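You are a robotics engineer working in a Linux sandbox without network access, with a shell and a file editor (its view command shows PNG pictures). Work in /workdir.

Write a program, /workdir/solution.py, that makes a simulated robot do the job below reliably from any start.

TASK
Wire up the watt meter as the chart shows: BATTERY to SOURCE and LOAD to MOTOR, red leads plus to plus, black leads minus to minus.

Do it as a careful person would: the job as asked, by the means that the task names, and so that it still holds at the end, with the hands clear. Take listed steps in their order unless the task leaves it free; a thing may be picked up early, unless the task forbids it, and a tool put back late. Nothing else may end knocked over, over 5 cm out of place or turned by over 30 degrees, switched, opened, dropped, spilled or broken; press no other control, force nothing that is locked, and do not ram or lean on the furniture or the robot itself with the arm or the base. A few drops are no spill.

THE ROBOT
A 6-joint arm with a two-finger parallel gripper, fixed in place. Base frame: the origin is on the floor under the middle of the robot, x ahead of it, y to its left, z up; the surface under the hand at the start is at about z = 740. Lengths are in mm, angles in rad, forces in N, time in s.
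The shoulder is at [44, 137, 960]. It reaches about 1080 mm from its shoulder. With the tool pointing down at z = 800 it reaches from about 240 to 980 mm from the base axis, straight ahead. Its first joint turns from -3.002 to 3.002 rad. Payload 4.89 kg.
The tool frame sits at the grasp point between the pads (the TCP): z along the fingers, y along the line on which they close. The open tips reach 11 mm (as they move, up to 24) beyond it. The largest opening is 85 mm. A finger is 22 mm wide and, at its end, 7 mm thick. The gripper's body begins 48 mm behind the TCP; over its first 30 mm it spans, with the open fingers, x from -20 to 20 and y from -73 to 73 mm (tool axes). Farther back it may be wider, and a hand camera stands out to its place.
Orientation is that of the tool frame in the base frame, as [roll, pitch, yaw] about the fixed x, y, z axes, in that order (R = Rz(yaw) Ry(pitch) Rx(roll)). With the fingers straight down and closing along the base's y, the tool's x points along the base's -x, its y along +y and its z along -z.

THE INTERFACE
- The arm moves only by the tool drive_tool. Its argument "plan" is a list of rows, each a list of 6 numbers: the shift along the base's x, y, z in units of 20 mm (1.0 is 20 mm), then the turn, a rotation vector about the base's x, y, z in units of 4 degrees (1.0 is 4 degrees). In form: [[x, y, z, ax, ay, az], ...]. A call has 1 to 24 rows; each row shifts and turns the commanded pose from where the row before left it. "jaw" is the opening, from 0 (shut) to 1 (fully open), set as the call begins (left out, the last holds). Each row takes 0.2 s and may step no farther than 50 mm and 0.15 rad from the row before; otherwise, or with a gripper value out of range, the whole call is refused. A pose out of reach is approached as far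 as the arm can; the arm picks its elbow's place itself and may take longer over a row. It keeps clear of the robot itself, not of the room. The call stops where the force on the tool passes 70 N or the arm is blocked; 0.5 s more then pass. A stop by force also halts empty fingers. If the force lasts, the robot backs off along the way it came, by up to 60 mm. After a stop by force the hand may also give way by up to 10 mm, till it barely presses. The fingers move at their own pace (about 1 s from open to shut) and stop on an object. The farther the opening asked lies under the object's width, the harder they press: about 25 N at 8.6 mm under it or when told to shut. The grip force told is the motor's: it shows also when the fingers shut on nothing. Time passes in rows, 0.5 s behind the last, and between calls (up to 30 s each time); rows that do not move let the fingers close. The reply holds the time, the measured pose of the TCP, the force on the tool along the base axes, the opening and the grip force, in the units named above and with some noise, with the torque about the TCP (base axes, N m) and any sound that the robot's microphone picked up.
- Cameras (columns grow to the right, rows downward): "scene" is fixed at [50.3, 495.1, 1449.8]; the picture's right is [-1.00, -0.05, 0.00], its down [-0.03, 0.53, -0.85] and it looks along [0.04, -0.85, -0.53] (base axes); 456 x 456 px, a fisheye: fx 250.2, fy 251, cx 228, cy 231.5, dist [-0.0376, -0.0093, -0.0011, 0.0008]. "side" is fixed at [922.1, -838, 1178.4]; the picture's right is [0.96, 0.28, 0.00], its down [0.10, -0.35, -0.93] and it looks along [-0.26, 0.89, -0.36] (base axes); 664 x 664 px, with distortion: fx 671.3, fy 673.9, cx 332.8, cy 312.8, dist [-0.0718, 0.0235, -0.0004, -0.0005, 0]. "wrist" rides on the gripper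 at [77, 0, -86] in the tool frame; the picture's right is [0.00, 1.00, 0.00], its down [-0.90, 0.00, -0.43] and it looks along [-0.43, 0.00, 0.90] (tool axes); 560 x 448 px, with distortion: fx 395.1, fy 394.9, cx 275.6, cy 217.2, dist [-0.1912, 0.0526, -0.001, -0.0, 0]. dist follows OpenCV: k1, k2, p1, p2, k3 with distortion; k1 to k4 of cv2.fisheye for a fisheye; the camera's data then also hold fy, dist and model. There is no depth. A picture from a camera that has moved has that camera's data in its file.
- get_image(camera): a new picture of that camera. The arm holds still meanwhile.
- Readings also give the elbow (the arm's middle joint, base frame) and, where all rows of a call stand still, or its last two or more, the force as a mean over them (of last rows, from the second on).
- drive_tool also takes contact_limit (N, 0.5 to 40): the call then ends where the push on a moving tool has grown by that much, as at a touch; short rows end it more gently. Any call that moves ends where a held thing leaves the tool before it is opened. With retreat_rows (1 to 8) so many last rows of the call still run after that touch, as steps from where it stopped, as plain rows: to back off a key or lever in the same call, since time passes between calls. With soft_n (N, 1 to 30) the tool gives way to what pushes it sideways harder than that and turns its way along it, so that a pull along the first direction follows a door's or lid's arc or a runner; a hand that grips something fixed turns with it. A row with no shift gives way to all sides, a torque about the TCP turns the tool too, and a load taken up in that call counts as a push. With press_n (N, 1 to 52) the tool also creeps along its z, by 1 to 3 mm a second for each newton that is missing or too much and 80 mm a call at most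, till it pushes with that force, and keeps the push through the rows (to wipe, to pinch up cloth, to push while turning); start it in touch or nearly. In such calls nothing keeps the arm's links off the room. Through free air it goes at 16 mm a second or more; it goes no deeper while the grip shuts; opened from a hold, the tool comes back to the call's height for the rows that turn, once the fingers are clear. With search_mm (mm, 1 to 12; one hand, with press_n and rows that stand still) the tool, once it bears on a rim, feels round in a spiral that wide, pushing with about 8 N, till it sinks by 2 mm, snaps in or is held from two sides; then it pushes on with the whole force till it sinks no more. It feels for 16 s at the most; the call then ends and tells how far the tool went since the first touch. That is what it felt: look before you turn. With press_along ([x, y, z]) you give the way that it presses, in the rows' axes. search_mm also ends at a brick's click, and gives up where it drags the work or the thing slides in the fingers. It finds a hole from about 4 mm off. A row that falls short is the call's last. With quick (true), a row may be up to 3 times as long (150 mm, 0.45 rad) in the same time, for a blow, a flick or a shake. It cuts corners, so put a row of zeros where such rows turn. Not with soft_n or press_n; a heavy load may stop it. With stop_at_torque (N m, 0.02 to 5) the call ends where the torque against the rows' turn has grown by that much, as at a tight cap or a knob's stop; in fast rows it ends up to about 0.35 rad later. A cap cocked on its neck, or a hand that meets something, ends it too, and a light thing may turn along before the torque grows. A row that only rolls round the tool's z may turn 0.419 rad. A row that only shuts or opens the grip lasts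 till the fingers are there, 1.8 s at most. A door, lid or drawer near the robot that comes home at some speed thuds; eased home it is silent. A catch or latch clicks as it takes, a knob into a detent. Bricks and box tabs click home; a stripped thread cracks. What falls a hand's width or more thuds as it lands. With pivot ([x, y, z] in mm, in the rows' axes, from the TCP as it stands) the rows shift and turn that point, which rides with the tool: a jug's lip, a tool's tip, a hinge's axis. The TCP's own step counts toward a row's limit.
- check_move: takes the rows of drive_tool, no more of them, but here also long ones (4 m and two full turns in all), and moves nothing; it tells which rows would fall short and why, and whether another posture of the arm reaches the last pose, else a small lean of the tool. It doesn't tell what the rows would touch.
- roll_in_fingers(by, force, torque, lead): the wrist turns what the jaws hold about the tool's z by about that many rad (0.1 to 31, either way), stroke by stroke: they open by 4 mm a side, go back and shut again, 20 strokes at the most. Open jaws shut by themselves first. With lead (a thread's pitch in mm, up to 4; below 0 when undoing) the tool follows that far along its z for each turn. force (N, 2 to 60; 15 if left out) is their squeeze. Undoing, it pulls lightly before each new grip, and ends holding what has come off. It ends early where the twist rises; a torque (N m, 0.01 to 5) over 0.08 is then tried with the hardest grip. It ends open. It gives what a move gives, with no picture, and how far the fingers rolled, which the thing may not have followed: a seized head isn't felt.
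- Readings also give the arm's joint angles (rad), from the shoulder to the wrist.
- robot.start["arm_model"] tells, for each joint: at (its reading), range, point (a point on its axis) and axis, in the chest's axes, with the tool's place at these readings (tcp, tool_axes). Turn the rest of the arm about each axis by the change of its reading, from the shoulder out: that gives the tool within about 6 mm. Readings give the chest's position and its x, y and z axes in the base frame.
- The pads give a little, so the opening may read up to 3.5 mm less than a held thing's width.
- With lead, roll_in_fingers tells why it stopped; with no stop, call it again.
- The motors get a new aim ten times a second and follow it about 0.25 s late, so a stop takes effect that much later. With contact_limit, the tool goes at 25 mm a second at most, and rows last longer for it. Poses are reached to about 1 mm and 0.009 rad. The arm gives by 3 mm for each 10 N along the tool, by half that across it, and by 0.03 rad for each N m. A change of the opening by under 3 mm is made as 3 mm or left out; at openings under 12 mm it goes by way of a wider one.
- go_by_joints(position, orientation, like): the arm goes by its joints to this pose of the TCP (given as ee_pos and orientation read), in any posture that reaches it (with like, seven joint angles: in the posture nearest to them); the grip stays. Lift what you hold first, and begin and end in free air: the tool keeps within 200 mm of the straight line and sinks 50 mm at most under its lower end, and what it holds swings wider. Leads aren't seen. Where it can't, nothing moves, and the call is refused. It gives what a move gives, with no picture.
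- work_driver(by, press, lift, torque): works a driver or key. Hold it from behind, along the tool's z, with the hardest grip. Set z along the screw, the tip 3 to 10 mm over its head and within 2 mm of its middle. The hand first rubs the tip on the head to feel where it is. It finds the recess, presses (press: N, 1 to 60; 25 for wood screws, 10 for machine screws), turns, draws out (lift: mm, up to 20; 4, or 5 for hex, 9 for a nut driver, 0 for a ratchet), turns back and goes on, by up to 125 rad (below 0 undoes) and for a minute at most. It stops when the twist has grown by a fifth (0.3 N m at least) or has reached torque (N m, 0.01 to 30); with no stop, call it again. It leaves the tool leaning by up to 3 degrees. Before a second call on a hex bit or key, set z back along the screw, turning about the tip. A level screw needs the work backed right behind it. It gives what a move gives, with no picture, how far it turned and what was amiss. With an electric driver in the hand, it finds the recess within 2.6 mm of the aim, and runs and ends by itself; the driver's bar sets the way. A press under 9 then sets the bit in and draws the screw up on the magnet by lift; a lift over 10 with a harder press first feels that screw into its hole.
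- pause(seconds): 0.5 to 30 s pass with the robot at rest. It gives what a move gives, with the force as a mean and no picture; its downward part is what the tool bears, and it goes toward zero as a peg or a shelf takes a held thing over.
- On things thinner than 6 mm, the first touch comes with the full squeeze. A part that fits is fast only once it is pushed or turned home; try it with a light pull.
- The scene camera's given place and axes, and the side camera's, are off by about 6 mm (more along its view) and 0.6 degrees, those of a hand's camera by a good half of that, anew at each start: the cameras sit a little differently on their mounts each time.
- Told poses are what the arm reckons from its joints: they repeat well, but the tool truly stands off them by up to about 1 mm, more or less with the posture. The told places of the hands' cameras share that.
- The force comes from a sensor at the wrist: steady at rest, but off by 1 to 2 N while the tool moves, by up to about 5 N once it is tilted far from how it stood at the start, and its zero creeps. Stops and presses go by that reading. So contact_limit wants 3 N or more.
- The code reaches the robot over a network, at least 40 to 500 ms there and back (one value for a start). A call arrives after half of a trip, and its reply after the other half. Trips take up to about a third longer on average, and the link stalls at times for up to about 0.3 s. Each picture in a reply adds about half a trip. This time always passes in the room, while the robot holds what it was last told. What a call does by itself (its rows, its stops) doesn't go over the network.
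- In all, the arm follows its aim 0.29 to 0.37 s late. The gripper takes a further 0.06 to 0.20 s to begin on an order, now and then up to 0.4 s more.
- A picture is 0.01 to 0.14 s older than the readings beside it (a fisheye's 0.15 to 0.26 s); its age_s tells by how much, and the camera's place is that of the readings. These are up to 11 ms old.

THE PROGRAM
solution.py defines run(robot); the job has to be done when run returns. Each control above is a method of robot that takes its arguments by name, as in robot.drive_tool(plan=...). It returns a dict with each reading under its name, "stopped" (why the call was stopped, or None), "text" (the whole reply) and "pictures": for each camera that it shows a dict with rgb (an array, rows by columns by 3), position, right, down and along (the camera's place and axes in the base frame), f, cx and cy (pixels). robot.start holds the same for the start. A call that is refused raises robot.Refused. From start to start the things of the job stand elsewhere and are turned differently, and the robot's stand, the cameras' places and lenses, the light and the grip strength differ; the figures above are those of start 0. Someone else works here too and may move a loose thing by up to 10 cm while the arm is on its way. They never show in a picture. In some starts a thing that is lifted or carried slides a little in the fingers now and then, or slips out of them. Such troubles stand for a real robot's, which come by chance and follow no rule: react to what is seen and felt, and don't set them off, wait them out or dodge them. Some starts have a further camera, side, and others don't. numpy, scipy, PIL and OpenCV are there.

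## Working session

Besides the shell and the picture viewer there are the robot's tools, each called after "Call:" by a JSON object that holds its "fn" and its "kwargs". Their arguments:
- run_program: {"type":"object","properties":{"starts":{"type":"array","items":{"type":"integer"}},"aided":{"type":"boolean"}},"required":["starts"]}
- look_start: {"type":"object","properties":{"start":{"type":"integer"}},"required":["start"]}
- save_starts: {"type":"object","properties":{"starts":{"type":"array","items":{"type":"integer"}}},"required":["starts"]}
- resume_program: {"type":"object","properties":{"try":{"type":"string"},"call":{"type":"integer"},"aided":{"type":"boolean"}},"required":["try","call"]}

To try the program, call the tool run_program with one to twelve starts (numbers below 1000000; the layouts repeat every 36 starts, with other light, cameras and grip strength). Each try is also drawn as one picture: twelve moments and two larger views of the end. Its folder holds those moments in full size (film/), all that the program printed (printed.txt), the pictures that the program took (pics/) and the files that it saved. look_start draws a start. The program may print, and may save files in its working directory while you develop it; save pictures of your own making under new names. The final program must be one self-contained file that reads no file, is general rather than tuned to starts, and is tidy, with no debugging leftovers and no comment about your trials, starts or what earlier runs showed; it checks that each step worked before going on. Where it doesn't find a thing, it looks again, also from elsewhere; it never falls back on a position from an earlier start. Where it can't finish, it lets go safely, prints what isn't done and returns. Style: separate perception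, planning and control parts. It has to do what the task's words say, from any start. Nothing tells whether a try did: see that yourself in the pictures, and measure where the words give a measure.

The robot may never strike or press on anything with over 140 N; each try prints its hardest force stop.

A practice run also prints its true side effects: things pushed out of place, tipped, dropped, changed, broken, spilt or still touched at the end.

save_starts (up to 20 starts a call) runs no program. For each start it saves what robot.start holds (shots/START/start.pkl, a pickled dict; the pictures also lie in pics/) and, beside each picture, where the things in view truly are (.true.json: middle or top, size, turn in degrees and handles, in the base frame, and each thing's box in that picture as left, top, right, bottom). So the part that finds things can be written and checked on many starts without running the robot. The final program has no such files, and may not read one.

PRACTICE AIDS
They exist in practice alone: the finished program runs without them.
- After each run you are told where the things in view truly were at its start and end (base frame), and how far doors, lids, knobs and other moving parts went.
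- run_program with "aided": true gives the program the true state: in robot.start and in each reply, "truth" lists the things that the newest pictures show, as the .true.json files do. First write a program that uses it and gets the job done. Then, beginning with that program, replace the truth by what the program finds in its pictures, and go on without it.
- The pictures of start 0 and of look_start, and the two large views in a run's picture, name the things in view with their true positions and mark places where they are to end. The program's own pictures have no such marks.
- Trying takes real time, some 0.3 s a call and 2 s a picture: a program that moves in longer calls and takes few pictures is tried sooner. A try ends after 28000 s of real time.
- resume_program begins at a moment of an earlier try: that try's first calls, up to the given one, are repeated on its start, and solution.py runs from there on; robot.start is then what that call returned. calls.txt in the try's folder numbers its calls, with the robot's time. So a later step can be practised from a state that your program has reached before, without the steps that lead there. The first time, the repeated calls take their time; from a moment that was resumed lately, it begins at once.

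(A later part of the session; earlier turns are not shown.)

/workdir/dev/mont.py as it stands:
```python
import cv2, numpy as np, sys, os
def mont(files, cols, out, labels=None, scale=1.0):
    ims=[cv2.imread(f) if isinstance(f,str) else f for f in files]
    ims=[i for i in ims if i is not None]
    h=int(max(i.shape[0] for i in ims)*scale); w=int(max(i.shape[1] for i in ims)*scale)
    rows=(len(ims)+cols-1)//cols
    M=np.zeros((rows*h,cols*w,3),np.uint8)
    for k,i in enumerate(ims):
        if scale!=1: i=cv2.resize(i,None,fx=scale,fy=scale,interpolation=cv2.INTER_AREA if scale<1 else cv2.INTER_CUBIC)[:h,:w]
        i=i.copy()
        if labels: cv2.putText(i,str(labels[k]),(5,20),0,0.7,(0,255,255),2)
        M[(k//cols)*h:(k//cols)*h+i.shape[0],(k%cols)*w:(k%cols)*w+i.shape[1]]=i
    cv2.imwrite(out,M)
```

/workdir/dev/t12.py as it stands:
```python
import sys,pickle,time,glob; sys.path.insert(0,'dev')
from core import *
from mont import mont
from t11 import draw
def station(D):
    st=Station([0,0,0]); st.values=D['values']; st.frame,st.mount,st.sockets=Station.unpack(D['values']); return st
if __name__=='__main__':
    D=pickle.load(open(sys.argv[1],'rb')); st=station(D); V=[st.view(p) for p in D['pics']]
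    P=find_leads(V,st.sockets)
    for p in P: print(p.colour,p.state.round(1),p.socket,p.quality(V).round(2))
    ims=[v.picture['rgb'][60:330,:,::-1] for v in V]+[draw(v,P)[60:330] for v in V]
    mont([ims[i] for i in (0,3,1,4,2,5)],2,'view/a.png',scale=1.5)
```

```bash
cd /workdir && cat src/35_cables.py src/40_plan.py src/50_arm.py
```

```text
# ======================================================================================
# Perception: cables
# ======================================================================================

def stroke_at(views, colour, points):
    """How clearly the views that show the points have a thin line there."""
    total, count = 0.05, 0.25
    for view in views:
        pixels = view.project(points)
        shown = pixel_values(view.unhidden, pixels)
        total, count = total + shown * pixel_values(view.colours.strokes[colour], pixels), count + shown
    return total / count


def trace_cable(views, plug, steps=16, beam=150):
    """The half of the cable that leaves this plug, by a beam search for a smooth line in space."""
    bends = grid(range(-32, 33, 4), range(-14, 15, 7)).reshape(-1, 2)
    step = CABLE_LENGTH / 2 / steps
    paths, angles, scores = plug.at([PLUG_LENGTH])[None], angles_of(-plug.axis)[None], np.zeros(1)
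    for _ in range(steps):
        parent = np.repeat(np.arange(len(paths)), len(bends))
        bend = np.tile(bends, (len(paths), 1))
        start, angles = paths[parent, -1], angles[parent] + bend
        end = start + step * direction(*angles.T)
        angles[end[:, 2] < CABLE_RADIUS, 1] = 0
        end[:, 2] = np.maximum(end[:, 2], CABLE_RADIUS)
        scores = (scores[parent] + stroke_at(views, plug.colour, np.stack([(start + end) / 2, end])).mean(0)
                  - ((bend / (45, 40)) ** 2).sum(1) - end[:, 2] / 400)
        order = np.argsort(-scores)[:8 * beam]
        cells = np.c_[end[order] / (1.5, 1.5, 3), angles[order, 0] / 10].round()
        keep = order[np.sort(np.unique(cells, axis=0, return_index=True)[1])[:beam]]
        paths, angles, scores = np.hstack([paths[parent[keep]], end[keep, None]]), angles[keep], scores[keep]
    return paths[0]


def pair_up(plugs):
    """Makes partners of those plugs of one colour whose half cables meet."""
    def gap(pair):
        one, other = (plug.cable for plug in pair)
        return np.linalg.norm(one[-1] - other[-1]) + 15 * (1 + unit(one[-1] - one[-3]) @ unit(other[-1] - other[-3]))

    pairs = sorted(itertools.combinations(plugs, 2), key=gap)
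    if pairs and gap(pairs[0]) < 45:
        rest = [pair for pair in pairs if not set(pair) & set(pairs[0])]
        for one, other in pairs[:1] + rest[:1]:
            one.partner, other.partner = other, one


def find_seated_plug(views, name, socket):
    """The plug that sticks in this socket, if there is one."""
    guess = Plug.pointing(colour_of(name), socket + (PIN - 2) * Y, Y, name)
    plug = guess.fitted(views, leeway=(1, 40, 1, 4, 4))
    return plug if plug.quality(views)[0] > 0.35 else None


def find_leads(views, sockets):
    """All plugs in view, seated or loose, each with its half cable and its partner."""
    everything = []
    for colour in COLOURS:
        seated = [find_seated_plug(views, name, socket) for name, socket in sockets.items() if colour_of(name) == colour]
        seated = [plug for plug in seated if plug]
        plugs = seated + find_loose_plugs(views, colour, 4 - len(seated))
        for plug in plugs:
            plug.cable = trace_cable(views, plug)
        pair_up(plugs)
        everything += plugs
    return everything


# ======================================================================================
# Planning
# ======================================================================================

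TILT = 10.0          # keeps the knuckles off the boxes
GRIP_DEPTH = 20.0    # a held plug's axis crosses the tool's z this far beyond the TCP
HAND_BODY = [((-22, -55, -80), (22, 55, -32)), ((-42, -42, -220), (42, 42, -80)), ((40, -35, -125), (105, 35, -62))]
BOX_POINTS = np.vstack([grid(*(np.linspace(low, high, int(high - low) // 8 + 1) for low, high in zip(*box))).reshape(-1, 3)
                        for box in BOXES])
OTHER_END = {one: other for pair in CHART for one, other in (pair, pair[::-1])}


@dataclass
class Grasp:
    along: float      # the middle of the pads, from the pin's tip
    opening: float
    aside: float      # the plug's offset from the middle between the open fingers

    def pose(self, plug):
        axes = hand_axes(plug.state[3], TILT + plug.state[4])
        return Pose(plug.at(self.along) - axes @ [0, self.aside, GRIP_DEPTH], axes)

    def room(self, plug, points, radii):
        """Least distance between the hand, with the gap between its fingers, and the given balls."""
        fingers = [(low * (1, 0, 1) - high * Y, high) for low, high in hand_boxes(self.opening) if low[1] > 0]
        local = self.pose(plug).inverse @ points
        beyond = np.array([np.maximum(low - local, local - high) for low, high in np.array(fingers + HAND_BODY)])
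        return (np.linalg.norm(np.maximum(beyond, 0), axis=2) + np.minimum(beyond.max(2), 0) - radii).min()


GRASPS = [(Grasp(along, opening, aside), abs(along - 33) / 3 + (24 - opening) / 3 + abs(aside) / 3)
          for along in (33, 30, 37) for opening, aside in ((24, 0), (24, 3), (24, -3), (18, 0))]


@dataclass
class Step:
    plug: Plug
    socket: str
    grasp: Grasp
    cost: float


def densified(line, spacing=3.0):
    lengths = np.r_[0, np.cumsum(np.linalg.norm(np.diff(line, axis=0), axis=1))]
    return np.array([np.interp(np.arange(0, lengths[-1], spacing), lengths, values) for values in line.T]).T


def obstacles(plugs, target):
    """Everything but the target plug and the start of its cable, as centres and radii of balls."""
    along = np.arange(2, PLUG_LENGTH, 3)
    parts = [(densified(plug.cable)[10 * (plug is target):], CABLE_RADIUS) for plug in plugs]
    parts += [(plug.at(along), plug_radius(along)) for plug in plugs if plug is not target]
    return (np.vstack([points for points, _ in parts]),
            np.concatenate([np.broadcast_to(radius, len(points)) for points, radius in parts]))


def is_covered(plug, points):
    """Whether something lies on the plug or hangs over it."""
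    offsets = points[:, None] - plug.at(np.arange(2, PLUG_LENGTH + 1, 4))
    return bool(np.any((np.linalg.norm(offsets[..., :2], axis=2) < 5) & (offsets[..., 2] > 2)))


def socket_for(plug, plugs):
    """Where a loose plug belongs, or None while that can't be told."""
    partner = plug.partner
    taken = {other.socket for other in plugs}
    if partner is None:
        return None
    if partner.socket:
        return None if OTHER_END[partner.socket] in taken else OTHER_END[partner.socket]
    pairs = [pair for pair in CHART if colour_of(pair[0]) == plug.colour and not taken & set(pair)]
    if not pairs:
        return None
    others = [other.middle[0] for other in plugs if other.colour == plug.colour and other not in (plug, partner)]
    left_lead = (plug.middle[0] + partner.middle[0]) / 2 < (np.mean(others) if others else 0)
    left_end = np.cross(plug.axis + partner.axis, plug.middle - partner.middle)[2] > 0
    return pairs[0 if left_lead else -1][0 if left_end else 1]


def order_cost(plug, socket):
    """Finish a lead before the next is begun, and begin it so that its loose end is left in the open."""
    if plug.partner.socket:
        return -8
    between = min(SOCKETS[socket], SOCKETS[OTHER_END[socket]]), max(SOCKETS[socket], SOCKETS[OTHER_END[socket]])
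    outer = any(between[0] < x < between[1] and abs(x - SOCKETS[socket]) < 50 for x in SOCKETS.values())
    return 2 * outer + abs(plug.state[3]) / 40 - plug.middle[1] / 40


def possible_steps(plugs, failed):
    """The ways to go on, the most promising first; failed holds the steps that came to nothing."""
    steps = []
    for plug in plugs:
        socket = None if plug.socket else socket_for(plug, plugs)
        if socket is None:
            continue
        points, radii = obstacles(plugs, plug)
        cost = order_cost(plug, socket) + 12 * is_covered(plug, points)
        tried = [step.grasp for step in failed if step.plug.overlaps(plug)]
        for grasp, awkwardness in GRASPS:
            if grasp.room(plug, BOX_POINTS, 0) > 3:
                crowding = max(0, 3 - grasp.room(plug, points, radii))
                steps.append(Step(plug, socket, grasp,
                                  cost + awkwardness + 3 * crowding + 4 * len(tried) + 10 * tried.count(grasp)))
    return sorted(steps, key=lambda step: step.cost)


def open_connections(plugs):
    """The connections of the chart that aren't made."""
    made = {(plug.socket, plug.partner.socket) for plug in plugs if plug.partner}
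    return [pair for pair in CHART if pair not in made]


def aiming_pose(held, tip, roll):
    """The tool's pose that puts the tip of a held plug (tool frame) there, pointing into the boxes."""
    heading, pitch = angles_of(hand_axes(0, TILT) @ held.axis)
    axes = hand_axes(0, np.clip(TILT - pitch, TILT - 3, TILT + 15), roll)
    return Pose(tip - axes @ held.tip, axes)


# ======================================================================================
# Control: the arm
# ======================================================================================

class Arm:
    """Moves the tool and takes pictures; poses and forces are in the frame that is set."""

    def __init__(self, robot):
        self.robot, self.reading, self.frame = robot, robot.start, Pose()
        self.camera = self.pose.inverse @ View(robot.start["pictures"]["wrist"]).pose

    @property
    def pose(self):
        axes = Rotation.from_euler("xyz", self.reading["orientation"]).as_matrix()
        return self.frame.inverse @ Pose(np.array(self.reading["ee_pos"], float), axes)

    @property
    def force(self):
        return np.array(self.reading.get("mean force", self.reading["force"]), float) @ self.frame.R

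    @property
    def opening(self):
        return self.reading["grip_width"]

    def heard(self, sound):
        return sound in str(self.reading.get("heard", ""))

    def picture(self):
        """A picture of the hand camera, with the corners of the fingers that it shows."""
        fingers = [self.frame @ self.pose @ corners(box) for box in hand_boxes(self.opening)]
        return dict(self.robot.get_image(camera="wrist")["pictures"]["wrist"], fingers=fingers)

    def rows(self, poses, step=40.0, turn_step=0.12):
        rows = []
        for start, end in zip([self.pose, *poses], poses):
            shift, spin = (self.frame @ start).way_to(self.frame @ end)
            count = int(max(np.linalg.norm(shift) / step, np.linalg.norm(spin) / turn_step)) + 1
            rows += [(np.r_[shift / 20, np.degrees(spin) / 4] / count).tolist()] * count
        return rows

    def can_reach(self, *poses):
        return not self.robot.check_move(plan=self.rows(poses, 500, 1.0)).get("would fall short")

    def drive(self, rows, **options):
        """Runs the rows; False if something stopped them."""
        for first in range(0, len(rows), 24):
            self.reading = self.robot.drive_tool(plan=rows[first:first + 24], **options)
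            if self.reading["stopped"]:
                return False
        return True

    def go(self, *poses, step=40.0, **options):
        """Goes through the poses in straight lines; True if the last one was reached."""
        if not self.drive(self.rows(poses, step), **options):
            return False
        shift, spin = self.pose.way_to(poses[-1])
        return np.linalg.norm(shift) < 8 and np.linalg.norm(spin) < 0.06

    def shift(self, by, step=40.0, **options):
        return self.drive(self.rows([self.pose.shifted(by)], step), **options)

    def set_jaws(self, opening, **options):
        self.drive([[0.0] * 6], jaw=opening / 85, **options)

    def looking_from(self, place, heading=0.0, tilt=0.0, roll=0.0):
        axes = hand_axes(heading, tilt, roll)
        return Pose(np.asarray(place, float) - axes @ self.camera.p, axes)

    def looking_at(self, target, distance, heading=0.0, tilt=0.0, roll=0.0):
        line_of_sight = hand_axes(heading, tilt, roll) @ self.camera.R @ Z
        return self.looking_from(target - distance * line_of_sight, heading, tilt, roll)
```

```bash
cd /workdir && cat src/60_job.py dev/hook.py dev/build.sh dev/ev.py
```

```text
# ======================================================================================
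# Control: the job
# ======================================================================================

SEARCH_AZIMUTHS = (0, 35, 70, 35, 0, -35, -70)
SOCKET_LOOKS = ((-110, 330, -15, 10), (-175, 210, 30, 15), (-110, 210, -35, 15), (0, 200, 0, 25),
                (90, 210, 35, 15), (150, 210, -35, 20))      # x looked at, distance, heading, tilt
SURVEY_LOOKS = ((90, 10), (-45, 3), (-180, 0))               # camera's x, roll
CARRY_HEIGHT = 60.0
STANDOFF = 58.0
GIVE = 0.3           # mm that the arm yields per N


class Setback(Exception):
    """A step didn't work out; a new look tells how to go on."""


class Job:
    def __init__(self, robot):
        self.arm, self.station = Arm(robot), None
        self.first_pictures = robot.start["pictures"]
        self.failed = []

    # ---- looking

    def look(self):
        return self.station.view(self.arm.picture())

    def meter_guesses(self):
        for picture in sorted(self.first_pictures.values(), key=lambda picture: -picture["f"]):
            yield find_meter(View(picture))
        for azimuth in SEARCH_AZIMUTHS:
            self.arm.frame = Pose()
            self.arm.go(Pose(turn(Z, azimuth) @ [560, 0, 1110], hand_axes(azimuth - 90, 10)))
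            yield find_meter(View(self.arm.picture()))

    def measure_station(self):
        arm = self.arm
        for guess in filter(lambda place: place is not None, self.meter_guesses()):
            arm.frame = bench_frame(guess)
            arm.go(arm.looking_from([0, -170, 420]))
            view = View(arm.picture())
            place = find_meter(view)
            place = find_socket_row(view, guess if place is None else place)
            if place is None:
                continue
            self.station = Station(place)
            self.station.add(view.picture)
            for x, distance, heading, tilt in SOCKET_LOOKS:
                arm.frame = self.station.frame
                arm.go(arm.looking_at(x * X + SOCKET_HEIGHT * Z, distance, heading, tilt))
                self.station.add(arm.picture())
            arm.frame = self.station.frame
            if self.station.is_measured():
                return True
        return False

    def survey(self):
        views = []
        for x, roll in sorted(SURVEY_LOOKS, reverse=bool(self.arm.pose.p[0] > 0)):
            self.arm.go(self.arm.looking_from([x, -155, 420], 0, -12, roll), jaw=1.0)
            views.append(self.look())
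        return find_leads(views, self.station.sockets)

    def held_plug(self, expected):
        """The plug in the fingers, in the tool frame, as a new picture shows it."""
        view, pose = self.look(), self.arm.pose
        plug = expected.seen_from(pose.inverse).fitted([view], leeway=(6, 6, 1.5, 4, 20))
        if min(plug.quality([view])) < 0.2:
            raise Setback("the plug isn't seen in the fingers")
        return plug.seen_from(pose)

    # ---- handling

    def travel(self, *poses, **options):
        if not self.arm.go(*poses, **options):
            raise Setback(self.arm.reading["stopped"] or "a pose is out of reach")

    def check_hold(self):
        if not 8.5 < self.arm.opening < 13.5:
            raise Setback("the fingers don't hold the plug alone")

    def pick_up(self, plug, grasp):
        arm = self.arm
        pose = grasp.pose(plug)
        self.travel(pose @ Pose(-65 * Z), jaw=grasp.opening / 85)
        view = self.look()
        if plug.middle[2] < PLUG_RADIUS + 2 and abs(plug.state[4]) < 6:
            plug = Plug(plug.colour, plug.state * (1, 1, 0, 1, 0) + (0, 0, PLUG_RADIUS, 0, 0))
        seen = plug.fitted([view], leeway=(15, 15, 0.3, 40, 1))
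        if seen.quality([view])[0] < 0.35 or np.linalg.norm(seen.tip - plug.tip) > 8:
            raise Setback("the plug has moved")
        pose = grasp.pose(seen)
        self.travel(pose @ Pose(-55 * Z), pose @ Pose(-16 * Z), step=15)
        arm.go(pose @ Pose(1.5 * Z), step=1.2, contact_limit=3)
        if (pose.inverse @ arm.pose).p[2] < -3:
            raise Setback("something lies under the fingers")
        arm.set_jaws(0)
        self.check_hold()
        held = seen.seen_from(arm.pose)
        return Plug.pointing(held.colour, held.tip * (1, 0, 1), unit(held.axis * (1, 0, 1)))

    def carry(self, held, socket):
        arm = self.arm
        ahead = socket - STANDOFF * Y
        roll = next((roll for roll in (0, 8, 16, 24)
                     if arm.can_reach(aiming_pose(held, socket + (PIN + 8) * Y + 15 * X, roll))), 24)
        middle = arm.pose @ held.middle
        lifted = arm.pose.shifted([0, min(0, -60 - middle[1]), CARRY_HEIGHT - middle[2]])
        self.travel(arm.pose.shifted(8 * Z), lifted, aiming_pose(held, ahead + (CARRY_HEIGHT - ahead[2]) * Z, roll),
                    aiming_pose(held, ahead, roll), step=14)
        self.check_hold()
        return roll

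    def insert(self, held, socket, roll):
        arm = self.arm
        for rise in (0, 3, -3, 6):
            held = self.held_plug(held)
            aim = socket + rise * Z
            self.travel(aiming_pose(held, aim - 7 * Y, roll), step=12)
            self.check_hold()
            arm.go(aiming_pose(held, aim + 8 * Y, roll), step=1.2, contact_limit=12)
            if (arm.pose @ held.tip)[1] > 2.5:
                return self.push_home(held)
            self.travel(aiming_pose(held, socket - STANDOFF * Y, roll), step=12)
        raise Setback("the pin doesn't find the hole")

    def push_home(self, held):
        """Pushes on bit by bit until the plug snaps in, slides in the fingers or meets too much force."""
        arm = self.arm
        snapped = False
        while not snapped and -arm.force[1] < 36 and (arm.pose @ held.tip)[1] < PIN + 2:
            if not arm.shift(2 * Y, step=1.1):
                break
            snapped = arm.heard("snap")
        arm.shift(GIVE * min(arm.force[1], 0) * Y)
        arm.set_jaws(22)
        self.withdraw()
        return snapped

    def withdraw(self):
        self.arm.go(self.arm.pose @ Pose(-30 * Z), self.arm.pose @ Pose(-80 * Z), step=15)

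    def let_go(self):
        """Lays down whatever is held and lifts the open hand."""
        arm = self.arm
        if 2 < arm.opening < 16 and arm.pose.p[2] > 32:
            arm.shift(min(0, -75 - arm.pose.p[1]) * Y, step=12)
            arm.shift((27 - arm.pose.p[2]) * Z, step=4, contact_limit=4)
        arm.set_jaws(max(22, arm.opening))
        if arm.pose.p[2] < 150:
            self.withdraw()

    def do(self, step):
        socket = self.station.sockets[step.socket]
        try:
            held = self.pick_up(step.plug, step.grasp)
            snapped = self.insert(held, socket, self.carry(held, socket))
            print(f"{step.socket}: plugged in" + ("" if snapped else ", but no snap was heard"))
        except Setback as setback:
            print(f"{step.socket}: {setback}")
            self.failed.append(step)
            self.let_go()

    def wire_up(self):
        """Returns the connections that are still open."""
        if not self.measure_station():
            return CHART
        for _ in range(16):
            plugs = self.survey()
            if not open_connections(plugs):
                break
            steps = possible_steps(plugs, self.failed)
            step = next((step for step in steps[:40] if self.arm.can_reach(step.grasp.pose(step.plug) @ Pose(-65 * Z), step.grasp.pose(step.plug))), None)
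            if step is None:
                break
            self.do(step)
        return open_connections(plugs)


def run(robot):
    missing = Job(robot).wire_up()
    for one, other in missing:
        print(f"Not done: the {colour_of(one)} lead from {one} to {other}.")
    if not missing:
        print("Done: all four leads are plugged in as the chart shows.")

# ---------------- development logging ----------------
import pickle, time, builtins
np.set_printoptions(suppress=True,precision=1,linewidth=220)
LOG=None; CALLS=[0]
def log(*a):
    global LOG
    LOG=LOG or open('log.txt','w'); builtins.print(*a,file=LOG); LOG.flush()
def print(*a):
    log('##',*a)
    if 'plugged in' not in str(a[0]) or 'Done' in a[0] or 'no snap' in a[0]: builtins.print(*a)
class Spy:
    def __init__(s,r): s.r=r; s.start=r.start; s.truth=None
    def __getattr__(s,k):
        def f(**kw):
            CALLS[0]+=1; r=getattr(s.r,k)(**kw)
            if k=='get_image': s.truth=r.get('truth')
            return r
        return f
_drive=Arm.drive
def drive(s,rows,**o):
    r=_drive(s,rows,**o); l=s.reading
    if s.pose.p[2]<130 or l['stopped']:
        log('   c%d'%CALLS[0],'t',l['t'],s.pose.p,'F',s.force,'w',l['grip_width'],l['grasp_force'],o or '',(l['stopped'] or '').replace('the force on the tool','F')[:90],l.get('heard',''))
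    return r
Arm.drive=drive
def desc(p): return f"{p.colour[0]}{p.state}{p.socket or ''}"
_fl=find_leads; NS=[0]
def find_leads(views,sockets):
    t=time.process_time(); P=_fl(views,sockets); NS[0]+=1
    pickle.dump(dict(values=JOB[0].station.values,pics=[v.picture for v in views],truth=JOB[0].arm.robot.truth),open('s%02d.pkl'%NS[0],'wb'))
    log('SURVEY',NS[0],'call',CALLS[0],'cpu %.1f'%(time.process_time()-t),len(P),'plugs; seated',[(p.socket[0]+p.socket[-1],round(float(p.tip[1]),1),round(float(p.quality(views)[0]),2)) for p in P if p.socket],'unpaired',sum(p.partner is None for p in P))
    return P
_do=Job.do
def do(s,st):
    pts,rad=obstacles(LAST[0],st.plug)
    log('STEP',desc(st.plug),'->',st.socket,st.grasp,'cost %.1f room %.1f'%(st.cost,st.grasp.room(st.plug,pts,rad)),'covered',is_covered(st.plug,pts)); return _do(s,st)
Job.do=do
_ps=possible_steps; LAST=[0]
def possible_steps(plugs,*a):
    LAST[0]=plugs; return _ps(plugs,*a)
_hp=Job.held_plug; NH=[0]
def held_plug(s,e):
    _look=s.look
    def look():
        v=_look(); NH[0]+=1; pickle.dump(dict(values=s.station.values,pic=v.picture,pose=(s.arm.pose.p,s.arm.pose.R),exp=(e.colour,e.state),truth=s.arm.robot.truth),open('h%02d.pkl'%NH[0],'wb')); return v
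    s.look=look
    try: h=_hp(s,e)
    finally: del s.look
    R=hand_axes(0,TILT)
    log('   held',NH[0],'tip',R@h.tip,'expected',R@e.tip,'angles',angles_of(R@h.axis)); return h
Job.held_plug=held_plug
_init=Job.__init__; JOB=[0]
def init(s,r): _init(s,Spy(r)); JOB[0]=s
Job.__init__=init
_ms=Job.measure_station
def ms(s):
    r=_ms(s)
    if r: log('STATION',s.station.values[:7],s.station.values[7:10]*1000,'res %.2f'%(np.abs(s.station.misfit(s.station.values)[:-31]).mean()*.7))
    return r
Job.measure_station=ms
#!/bin/bash
# build.sh [extra dev files...]: concatenates the parts into solution.py
cd /workdir; cat src/*.py > dev/core.py; cat dev/core.py "$@" > solution.py; python3 -m py_compile solution.py
import sys,pickle,glob,re; sys.path.insert(0,'dev')
from core import *
from t12 import station
for d in sorted(glob.glob('runs/%s_*'%sys.argv[1]),key=lambda d:int(d.split('start')[1])):
    L=open(d+'/log.txt').read().split('\n'); fs=sorted(glob.glob(d+'/s[0-9]*.pkl')); res='?'
    if fs:
        D=pickle.load(open(fs[-1],'rb')); st=station(D)
        if D['truth']:
            T=[st.frame.inverse@t['centre'] for t in D['truth'] if 'plug' in t['name']]
            n=[min(SOCKETS,key=lambda k:abs(SOCKETS[k]-t[0])) if t[2]>30 and t[1]>-30 else None for t in T]
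            ok=len(T)==8 and all(n[i] and OTHER_END[n[i]]==n[i+1] for i in range(0,8,2))
            res=('PAIRS OK' if ok else 'BAD')+' depth %.1f..%.1f'%(min(t[1] for t in T)+28,max(t[1] for t in T)+28)
    F=[-float(m.group(1)) for l in L for m in [re.search(r'F \[ *[-\d.]+ +([-\d.]+) ',l)] if m]
    snapF=[]
    for i,l in enumerate(L):
        if l.rstrip().endswith('snap'): snapF.append(-float(re.search(r'F \[ *[-\d.]+ +([-\d.]+) ',L[i-1]).group(1)))
    g=[float(m.group(1)) for l in L for m in [re.search(r' w 1[12]\.\d ([\d.]+)',l)] if m]
    rooms=[float(re.search(r'room ([-\d.]+)',l).group(1)) for l in L if l.startswith('STEP') and 'room' in l]
    print(d[5:],res,'| steps',len(rooms),'minroom',min(rooms,default=0),'covered',sum('covered True' in l for l in L),'| grip %.0f'%np.median(g or [0]),'presnap',[round(f) for f in snapF],'maxF',max(F,default=0),'| short',sum(1 for l in L if l.startswith('SURVEY') and (' 8 plugs' not in l or 'unpaired 0' not in l)))
    for l in L:
        if l.startswith('##') and not l.endswith('plugged in') and 'Done' not in l: print('      ',l[:150])
```

```bash
cd /workdir && python3 dev/ev.py 011; grep -E "^(STEP|SURVEY|##|STATION)" runs/011_start0/log.txt | cut -c1-220; echo; grep -E "^(STEP|SURVEY|##|STATION)" runs/011_start28/log.txt | cut -c1-220; echo;  grep -E "^(STEP|SURVEY|##|STATION)" runs/011_start24/log.txt | cut -c1-220; cat dev/t12.py
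```

```text
011_start0 PAIRS OK depth 15.8..18.3 | steps 10 minroom -13.3 covered 2 | grip 25 presnap [15, 17, 20, 24, 14, 13, 12, 21] maxF 23.9 | short 1
       ## MOTOR +: the fingers don't hold the plug alone
       ## MOTOR +: a pose is out of reach
011_start20 PAIRS OK depth 16.3..17.7 | steps 8 minroom 0.2 covered 2 | grip 44 presnap [33, 12, 35, 12, 32, 14, 31, 16] maxF 35.3 | short 0
011_start24 PAIRS OK depth 16.1..17.2 | steps 8 minroom -3.7 covered 0 | grip 39 presnap [16, 11, 13, 14, 23, 24, 16, 12] maxF 23.8 | short 4
011_start28 PAIRS OK depth 14.7..16.5 | steps 12 minroom -20.3 covered 4 | grip 26 presnap [17, 26, 14, 23, 14, 9, 16, 28] maxF 28.3 | short 0
       ## MOTOR +: something lies under the fingers
       ## MOTOR +: the fingers don't hold the plug alone
       ## MOTOR +: a pose is out of reach
       ## MOTOR +: the fingers don't hold the plug alone
STATION [834.7 -25.5 315.1 740.   -0.4  -4.8   4.1] [ 7.6 -0.3  5.3] res 0.09
SURVEY 1 call 20 cpu 1.7 8 plugs; seated [] unpaired 0
STEP r[-168.6  -55.3    4.5    2.1   -0.6] -> SOURCE + Grasp(along=33, opening=24, aside=0) cost 1.4 room 34.8 covered False
## SOURCE +: plugged in
SURVEY 2 call 46 cpu 1.4 7 plugs; seated [('S+', 15.5, 0.98)] unpaired 1
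STEP r[-187.3  -86.6    6.5   53.2    0.6] -> BATTERY + Grasp(along=33, opening=24, aside=0) cost -8.0 room 37.2 covered False
## BATTERY +: plugged in
SURVEY 3 call 72 cpu 1.4 8 plugs; seated [('B+', 15.3, 0.97), ('S+', 15.5, 0.98)] unpaired 0
STEP b[162.7 -90.9   7.   11.4  -1.9] -> LOAD - Grasp(along=33, opening=24, aside=0) cost 2.6 room 34.4 covered False
## LOAD -: plugged in
SURVEY 4 call 99 cpu 1.2 8 plugs; seated [('B+', 15.3, 0.97), ('S+', 15.3, 0.98), ('L-', 16.4, 0.79)] unpaired 0
STEP b[192.9 -90.1   4.5 -55.6   0. ] -> MOTOR - Grasp(along=33, opening=24, aside=0) cost -8.0 room 37.5 covered False
## MOTOR -: plugged in
SURVEY 5 call 126 cpu 1.3 8 plugs; seated [('B+', 15.5, 0.97), ('S+', 15.3, 0.98), ('L-', 16.7, 0.79), ('M-', 16.5, 0.78)] unpaired 0
STEP r[ 38.5 -94.3   5.2 -29.2  -1.2] -> LOAD + Grasp(along=33, opening=24, aside=0) cost 5.1 room 17.9 covered False
## LOAD +: plugged in
SURVEY 6 call 152 cpu 1.2 8 plugs; seated [('B+', 15.3, 0.97), ('S+', 15.5, 0.98), ('L+', 15.2, 0.98), ('L-', 16.5, 0.78), ('M-', 16.5, 0.78)] unpaired 0
STEP b[ -52.  -125.6    7.     7.8   -6.2] -> BATTERY - Grasp(along=30, opening=24, aside=-3) cost 26.1 room -3.9 covered False
## BATTERY -: plugged in
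SURVEY 7 call 177 cpu 1.3 8 plugs; seated [('B+', 15.3, 0.97), ('S+', 15.0, 0.98), ('L+', 15.2, 0.98), ('B-', 15.8, 0.71), ('L-', 16.5, 0.78), ('M-', 16.5, 0.78)] unpaired 0
STEP b[ -62.  -129.8    5.8  -87.     0. ] -> SOURCE - Grasp(along=33, opening=24, aside=0) cost -8.0 room 6.6 covered False
## SOURCE -: plugged in
SURVEY 8 call 202 cpu 1.1 8 plugs; seated [('B+', 14.5, 0.94), ('S+', 14.5, 0.97), ('L+', 14.4, 0.96), ('B-', 14.7, 0.7), ('S-', 15.0, 0.73), ('L-', 15.7, 0.75), ('M-', 16.3, 0.78)] unpaired 0
STEP r[ 113.  -112.8    9.5  -57.5   -1.9] -> MOTOR + Grasp(along=30, opening=24, aside=0) cost 26.7 room -4.2 covered True
## MOTOR +: the fingers don't hold the plug alone
SURVEY 9 call 218 cpu 1.2 8 plugs; seated [('B+', 15.5, 0.97), ('S+', 15.3, 0.98), ('L+', 15.2, 0.98), ('B-', 15.8, 0.73), ('S-', 15.5, 0.78), ('L-', 15.9, 0.78), ('M-', 16.3, 0.79)] unpaired 0
STEP r[ 116.2 -113.6    5.   -63.1    0. ] -> MOTOR + Grasp(along=33, opening=24, aside=0) cost 29.2 room -4.1 covered True
## MOTOR +: a pose is out of reach
SURVEY 10 call 236 cpu 1.2 8 plugs; seated [('B+', 15.3, 0.97), ('S+', 15.0, 0.98), ('L+', 15.2, 0.98), ('B-', 15.8, 0.73), ('S-', 15.5, 0.78), ('L-', 14.0, 0.8), ('M-', 16.8, 0.78)] unpaired 0
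STEP r[143.4 -68.3   5.2 -33.6   1.2] -> MOTOR + Grasp(along=30, opening=24, aside=0) cost 41.8 room -13.3 covered False
## MOTOR +: plugged in
SURVEY 11 call 263 cpu 1.3 8 plugs; seated [('B+', 15.3, 0.97), ('S+', 14.8, 0.98), ('L+', 15.2, 0.98), ('M+', 15.0, 0.97), ('B-', 15.8, 0.74), ('S-', 15.5, 0.78), ('L-', 14.0, 0.8), ('M-', 16.3, 0.77)] unpaired 0
## Done: all four leads are plugged in as the chart shows.

STATION [ 870.9 -130.2  315.1  740.    -3.9   -1.6   -3.7] [ 2.8 -0.6  3.8] res 0.13
SURVEY 1 call 20 cpu 1.7 8 plugs; seated [] unpaired 0
STEP r[-58.8 -51.6   6.2  -0.2  -1.2] -> SOURCE + Grasp(along=33, opening=24, aside=0) cost 1.3 room 28.4 covered False
## SOURCE +: plugged in
SURVEY 2 call 46 cpu 1.4 8 plugs; seated [('S+', 15.5, 0.98)] unpaired 0
STEP r[-127.   -44.3    5.     5.2   -1.2] -> BATTERY + Grasp(along=33, opening=24, aside=0) cost -8.0 room 18.8 covered False
## BATTERY +: plugged in
SURVEY 3 call 77 cpu 1.3 8 plugs; seated [('B+', 15.2, 0.97), ('S+', 15.3, 0.98)] unpaired 0
STEP b[145.7 -99.4   4.  -21.2  -1.2] -> LOAD - Grasp(along=33, opening=24, aside=0) cost 3.0 room 17.1 covered False
## LOAD -: plugged in
SURVEY 4 call 102 cpu 1.4 8 plugs; seated [('B+', 15.2, 0.97), ('S+', 15.8, 0.98), ('L-', 16.2, 0.77)] unpaired 0
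STEP b[ 196.3 -116.2    2.2  -68.     1.2] -> MOTOR - Grasp(along=33, opening=24, aside=0) cost -8.0 room 37.0 covered False
## MOTOR -: plugged in
SURVEY 5 call 132 cpu 1.4 8 plugs; seated [('B+', 15.0, 0.97), ('S+', 15.0, 0.98), ('L-', 15.7, 0.78), ('M-', 16.3, 0.78)] unpaired 0
STEP r[ 35.1 -91.2   6.  -34.8  -1.2] -> LOAD + Grasp(along=33, opening=24, aside=0) cost 5.1 room 15.3 covered False
## LOAD +: plugged in
SURVEY 6 call 157 cpu 1.2 8 plugs; seated [('B+', 15.2, 0.97), ('S+', 15.3, 0.98), ('L+', 15.2, 0.98), ('L-', 16.0, 0.79), ('M-', 16.8, 0.79)] unpaired 0
STEP b[-120.1  -92.8    6.5    8.9   -3.8] -> BATTERY - Grasp(along=30, opening=24, aside=3) cost 15.6 room -0.7 covered False
## BATTERY -: plugged in
SURVEY 7 call 184 cpu 1.4 8 plugs; seated [('B+', 15.0, 0.97), ('S+', 15.3, 0.98), ('L+', 15.2, 0.98), ('B-', 16.0, 0.68), ('L-', 16.0, 0.77), ('M-', 16.5, 0.79)] unpaired 0
STEP b[ -23.3 -106.7    4.8  -63.1   -2.5] -> SOURCE - Grasp(along=37, opening=24, aside=0) cost 5.3 room 3.1 covered True
## SOURCE -: plugged in
SURVEY 8 call 210 cpu 1.1 8 plugs; seated [('B+', 15.2, 0.97), ('S+', 15.0, 0.98), ('L+', 15.2, 0.98), ('B-', 16.2, 0.7), ('S-', 16.5, 0.72), ('L-', 16.2, 0.76), ('M-', 16.5, 0.77)] unpaired 0
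STEP r[ 113.8 -111.     4.5  -57.5    0.6] -> MOTOR + Grasp(along=30, opening=24, aside=0) cost 29.3 room -5.1 covered True
## MOTOR +: something lies under the fingers
SURVEY 9 call 223 cpu 1.3 8 plugs; seated [('B+', 15.0, 0.97), ('S+', 15.3, 0.98), ('L+', 15.2, 0.98), ('B-', 16.2, 0.69), ('S-', 16.3, 0.74), ('L-', 16.0, 0.78), ('M-', 16.8, 0.79)] unpaired 0
STEP r[ 113.6 -110.7    4.2  -57.6    0. ] -> MOTOR + Grasp(along=33, opening=24, aside=0) cost 33.2 room -5.4 covered True
## MOTOR +: the fingers don't hold the plug alone
SURVEY 10 call 239 cpu 1.3 8 plugs; seated [('B+', 14.5, 0.97), ('S+', 15.0, 0.98), ('L+', 15.2, 0.98), ('B-', 15.7, 0.68), ('S-', 16.3, 0.73), ('L-', 15.7, 0.76), ('M-', 16.7, 0.76)] unpaired 0
STEP r[ 113.9 -110.8    4.   -61.9    0.6] -> MOTOR + Grasp(along=30, opening=24, aside=3) cost 38.3 room -5.1 covered True
## MOTOR +: a pose is out of reach
SURVEY 11 call 258 cpu 1.3 8 plugs; seated [('B+', 15.2, 0.97), ('S+', 15.0, 0.98), ('L+', 15.5, 0.98), ('B-', 16.2, 0.69), ('S-', 16.3, 0.72), ('L-', 14.7, 0.78), ('M-', 16.5, 0.78)] unpaired 0
STEP r[145.7 -75.8   3.5 -38.5  -1.2] -> MOTOR + Grasp(along=37, opening=24, aside=0) cost 63.3 room -20.3 covered False
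## MOTOR +: the fingers don't hold the plug alone
SURVEY 12 call 274 cpu 1.2 8 plugs; seated [('B+', 15.0, 0.97), ('S+', 15.3, 0.98), ('L+', 15.5, 0.98), ('B-', 16.2, 0.69), ('S-', 16.5, 0.73), ('L-', 14.7, 0.77), ('M-', 16.7, 0.78)] unpaired 0
STEP r[148.2 -71.8   4.5 -40.9   1.2] -> MOTOR + Grasp(along=30, opening=24, aside=-3) cost -0.1 room 2.4 covered False
## MOTOR +: plugged in
SURVEY 13 call 307 cpu 1.3 8 plugs; seated [('B+', 15.5, 0.97), ('S+', 15.3, 0.98), ('L+', 15.5, 0.98), ('M+', 15.2, 0.97), ('B-', 16.5, 0.67), ('S-', 16.3, 0.72), ('L-', 14.7, 0.77), ('M-', 16.5, 0.76)] unpaired 0
## Done: all four leads are plugged in as the chart shows.

STATION [559.1 472.9   0.  740.   -1.8   2.9   4.1] [-0.5  2.7  1.2] res 0.12
SURVEY 1 call 20 cpu 1.5 8 plugs; seated [] unpaired 0
STEP r[172.2 -47.9   6.2   3.4  -1.2] -> MOTOR + Grasp(along=33, opening=24, aside=0) cost 1.3 room 25.5 covered False
## MOTOR +: plugged in
SURVEY 2 call 46 cpu 1.3 8 plugs; seated [('M+', 15.2, 0.97)] unpaired 0
STEP r[100.3 -48.1   6.    1.5  -1.9] -> LOAD + Grasp(along=33, opening=24, aside=0) cost -8.0 room 16.3 covered False
## LOAD +: plugged in
SURVEY 3 call 71 cpu 1.4 7 plugs; seated [('L+', 15.2, 0.98), ('M+', 15.2, 0.97)] unpaired 1
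STEP r[-142.6  -56.     5.2   13.9   -1.2] -> SOURCE + Grasp(along=33, opening=24, aside=0) cost 1.7 room 33.6 covered False
## SOURCE +: plugged in
SURVEY 4 call 96 cpu 1.4 7 plugs; seated [('S+', 15.8, 0.98), ('L+', 14.7, 0.98), ('M+', 15.7, 0.96)] unpaired 1
STEP r[-188.   -75.4    5.5   47.8   -2.5] -> BATTERY + Grasp(along=33, opening=24, aside=0) cost -8.0 room 37.5 covered False
## BATTERY +: plugged in
SURVEY 5 call 121 cpu 1.4 7 plugs; seated [('B+', 14.8, 0.97), ('S+', 15.5, 0.98), ('L+', 15.2, 0.98), ('M+', 15.7, 0.97)] unpaired 1
STEP b[ 219.9 -129.8    5.2  -29.8   -2.5] -> MOTOR - Grasp(along=33, opening=24, aside=0) cost 6.0 room 37.6 covered False
## MOTOR -: plugged in
SURVEY 6 call 151 cpu 1.4 7 plugs; seated [('B+', 14.5, 0.97), ('S+', 15.5, 0.98), ('L+', 15.0, 0.98), ('M+', 15.2, 0.97), ('M-', 16.5, 0.74)] unpaired 1
STEP b[ 88.5 -94.    5.   49.   -2.5] -> LOAD - Grasp(along=33, opening=24, aside=0) cost 12.2 room -3.7 covered False
## LOAD -: plugged in
SURVEY 7 call 179 cpu 1.2 8 plugs; seated [('B+', 14.5, 0.97), ('S+', 15.5, 0.98), ('L+', 14.7, 0.98), ('M+', 15.0, 0.97), ('L-', 16.7, 0.76), ('M-', 16.5, 0.72)] unpaired 0
STEP b[ -4.  -72.4   5.5  -3.4  -2.5] -> BATTERY - Grasp(along=33, opening=24, aside=0) cost 1.9 room 9.8 covered False
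## BATTERY -: plugged in
SURVEY 8 call 205 cpu 1.2 8 plugs; seated [('B+', 14.3, 0.97), ('S+', 15.3, 0.98), ('L+', 14.7, 0.98), ('M+', 15.5, 0.97), ('B-', 16.5, 0.72), ('L-', 16.5, 0.76), ('M-', 16.5, 0.75)] unpaired 0
STEP b[ -16.6 -105.2    5.5  -65.5    0. ] -> SOURCE - Grasp(along=33, opening=24, aside=0) cost -8.0 room 17.1 covered False
## SOURCE -: plugged in
SURVEY 9 call 230 cpu 1.2 8 plugs; seated [('B+', 14.5, 0.97), ('S+', 15.3, 0.98), ('L+', 14.7, 0.98), ('M+', 15.2, 0.97), ('B-', 16.7, 0.73), ('S-', 16.8, 0.74), ('L-', 16.7, 0.77), ('M-', 16.5, 0.75)] unpaired 0
## Done: all four leads are plugged in as the chart shows.
import sys,pickle,time,glob; sys.path.insert(0,'dev')
from core import *
from mont import mont
from t11 import draw
def station(D):
    st=Station([0,0,0]); st.values=D['values']; st.frame,st.mount,st.sockets=Station.unpack(D['values']); return st
if __name__=='__main__':
    D=pickle.load(open(sys.argv[1],'rb')); st=station(D); V=[st.view(p) for p in D['pics']]
    P=find_leads(V,st.sockets)
    for p in P: print(p.colour,p.state.round(1),p.socket,p.quality(V).round(2))
    ims=[v.picture['rgb'][60:330,:,::-1] for v in V]+[draw(v,P)[60:330] for v in V]
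    mont([ims[i] for i in (0,3,1,4,2,5)],2,'view/a.png',scale=1.5)
```

```bash
cd /workdir && python3 dev/t12.py runs/011_start0/s08.pkl; grep -n -A45 "^SURVEY 8" runs/011_start0/log.txt | cut -c1-230
```

```text
red [-193.2  -16.5   39.     1.9   -2.5] BATTERY + [0.9 0. ]
red [-61.5 -16.5  39.2   0.6  -3.1] SOURCE + [1. 0.]
red [ 24.5 -16.5  39.    0.6  -2.5] LOAD + [1. 0.]
red [ 113.  -112.8    9.5  -57.5   -1.9] None [0.9 0.7]
black [-155.   -16.2   38.5    1.2   -1.9] BATTERY - [0.7 0. ]
black [-23.4 -16.   38.8   0.   -2.5] SOURCE - [0.7 0. ]
black [ 62.2 -15.3  39.    0.   -2.5] LOAD - [0.8 0. ]
black [194.2 -14.7  38.2   0.6  -1.9] MOTOR - [0.8 0. ]
136:SURVEY 8 call 202 cpu 1.1 8 plugs; seated [('B+', 14.5, 0.94), ('S+', 14.5, 0.97), ('L+', 14.4, 0.96), ('B-', 14.7, 0.7), ('S-', 15.0, 0.73), ('L-', 15.7, 0.75), ('M-', 16.3, 0.78)] unpaired 0
137-STEP r[ 113.  -112.8    9.5  -57.5   -1.9] -> MOTOR + Grasp(along=30, opening=24, aside=0) cost 26.7 room -4.2 covered True
138-   c204 t 363.3 [ 104.3 -119.3   93.8] F [-0.6  0.   0.1] w 23.9 0.1 {'jaw': 0.2823529411764706}  
139-   c206 t 365.7 [ 107.9 -115.2   45. ] F [-0.6 -0.2  0.4] w 23.9 0.0   
140-   c207 t 369.8 [ 109.5 -112.2   29. ] F [-0.6  1.1  1.2] w 24.4 1.0 {'contact_limit': 3}  
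141-   c208 t 371.4 [ 109.8 -111.1   36.5] F [-2.6  2.3  8.8] w 2.8 24.9 {'jaw': 0.0}  
142-## MOTOR +: the fingers don't hold the plug alone
143-   c209 t 372.7 [ 109.8 -111.    36.5] F [-2.1  3.9 14.9] w 2.8 24.2   
144-   c210 t 374.1 [ 109.1 -111.2   36.9] F [-1.9  3.2  2.7] w 2.8 24.9 {'contact_limit': 4} stopped in row 2: F changed by as much as was asked; the commanded pose now lies on the ro 
145-   c211 t 376.6 [ 108.7 -110.2   37.2] F [-0.6  0.2  0.3] w 21.6 0.0 {'jaw': 0.25882352941176473}  
146-   c212 t 378.8 [ 100.3 -119.   114.9] F [-0.2 -0.1 -0.4] w 21.6 0.1   
147-SURVEY 9 call 218 cpu 1.2 8 plugs; seated [('B+', 15.5, 0.97), ('S+', 15.3, 0.98), ('L+', 15.2, 0.98), ('B-', 15.8, 0.73), ('S-', 15.5, 0.78), ('L-', 15.9, 0.78), ('M-', 16.3, 0.79)] unpaired 0
148-STEP r[ 116.2 -113.6    5.   -63.1    0. ] -> MOTOR + Grasp(along=33, opening=24, aside=0) cost 29.2 room -4.1 covered True
149-   c220 t 392.9 [ 101.3 -121.1   89.8] F [-0.7  0.3  0.3] w 23.7 0.2 {'jaw': 0.2823529411764706}  
150-   c222 t 396.3 [ 107.8 -117.4   40.3] F [-0.8  0.2  1. ] w 23.7 0.1   
151-   c223 t 400.3 [ 110.6 -115.9   25.5] F [-0.5 -0.4  0.7] w 23.7 0.1 {'contact_limit': 3} stopped in row 14: F changed by as much as was asked; the commanded pose now lies on the r 
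152-   c224 t 402.2 [ 110.2 -115.5   26. ] F [-1.   1.4  0.7] w 11.6 25.3 {'jaw': 0.0}  
153-   c226 t 407.1 [149.3 -88.5  57.7] F [-16.3  14.4   0.6] w 11.6 24.9   
154-## MOTOR +: a pose is out of reach
155-   c227 t 408.3 [149.5 -88.7  57.6] F [-15.9  14.1   0.5] w 11.6 25.2   
156-   c228 t 410.4 [147.1 -85.5  44.4] F [-10.    7.4   1. ] w 11.6 24.0 {'contact_limit': 4} stopped in row 6: F changed by as much as was asked; the commanded pose now lies on the ro 
157-   c229 t 413.6 [143.9 -82.4  45.6] F [-2.3  0.4  0.3] w 20.9 0.0 {'jaw': 0.25882352941176473}  
158-   c230 t 416.0 [143.7 -94.2 110.1] F [-20.7  24.6 -19.4] w 24.4 6.8   
159-SURVEY 10 call 236 cpu 1.2 8 plugs; seated [('B+', 15.3, 0.97), ('S+', 15.0, 0.98), ('L+', 15.2, 0.98), ('B-', 15.8, 0.73), ('S-', 15.5, 0.78), ('L-', 14.0, 0.8), ('M-', 16.8, 0.78)] unpaired 0
160-STEP r[143.4 -68.3   5.2 -33.6   1.2] -> MOTOR + Grasp(along=30, opening=24, aside=0) cost 41.8 room -13.3 covered False
161-   c238 t 428.5 [135.5 -81.7  88.5] F [-0.8  0.2 -0.4] w 23.9 0.2 {'jaw': 0.2823529411764706}  
162-   c240 t 431.0 [140.6 -71.3  41.4] F [-0.5  0.2 -0.2] w 23.9 0.0   
163-   c241 t 435.1 [142.8 -69.1  25.4] F [-0.3  0.   3.1] w 23.9 0.1 {'contact_limit': 3}  
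164-   c242 t 436.9 [142.8 -69.3  25.7] F [-0.6 -0.1  4. ] w 11.6 25.0 {'jaw': 0.0}  
165-   c244 t 440.7 [156.1 -91.3  57.4] F [-0.2  0.5  0.1] w 11.6 24.5   
166-   held 8 tip [ -1.2  33.4 -19. ] expected [ -0.   32.9 -19.6] angles [-0.6  2.1]
167-   c246 t 443.3 [156.1 -39.   57.9] F [-0.4  0.   0.6] w 11.6 24.4   
168-   c247 t 446.8 [157.5 -27.5  59.1] F [-4.4 -6.2  3.3] w 11.6 24.4 {'contact_limit': 12}  
169-   c248 t 448.2 [157.4 -23.6  59. ] F [-2.6 -2.6  2.2] w 11.6 24.9   
170-   c249 t 449.7 [157.5 -23.3  59.1] F [-4.4 -5.9  2. ] w 11.6 25.2   
171-   c250 t 451.2 [157.5 -23.1  59.2] F [ -4.  -10.4   2.6] w 11.6 24.9   
172-   c251 t 452.7 [157.7 -22.8  59.5] F [ -6.5 -14.4   3.2] w 11.6 24.9   
173-   c252 t 454.2 [157.8 -21.8  59.3] F [ -7.6 -18.2   3.1] w 11.6 24.6   
174-   c253 t 455.7 [157.7 -20.9  59.2] F [ -8.4 -21.3   3.8] w 11.6 24.2   
175-   c254 t 457.1 [157.5 -16.2  58.7] F [ -6.5 -15.1   3.4] w 11.6 25.1   snap
176-   c255 t 458.4 [157.5 -16.3  58.5] F [-2.3 -3.9  2. ] w 11.6 24.8   
177-   c256 t 460.5 [157.5 -16.5  58.4] F [-0.7  0.   0.1] w 21.6 0.1 {'jaw': 0.25882352941176473}  
178-## MOTOR +: plugged in
179-SURVEY 11 call 263 cpu 1.3 8 plugs; seated [('B+', 15.3, 0.97), ('S+', 14.8, 0.98), ('L+', 15.2, 0.98), ('M+', 15.0, 0.97), ('B-', 15.8, 0.74), ('S-', 15.5, 0.78), ('L-', 14.0, 0.8), ('M-', 16.3, 0.77)] unpaired 0
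180-## Done: all four leads are plugged in as the chart shows.
```

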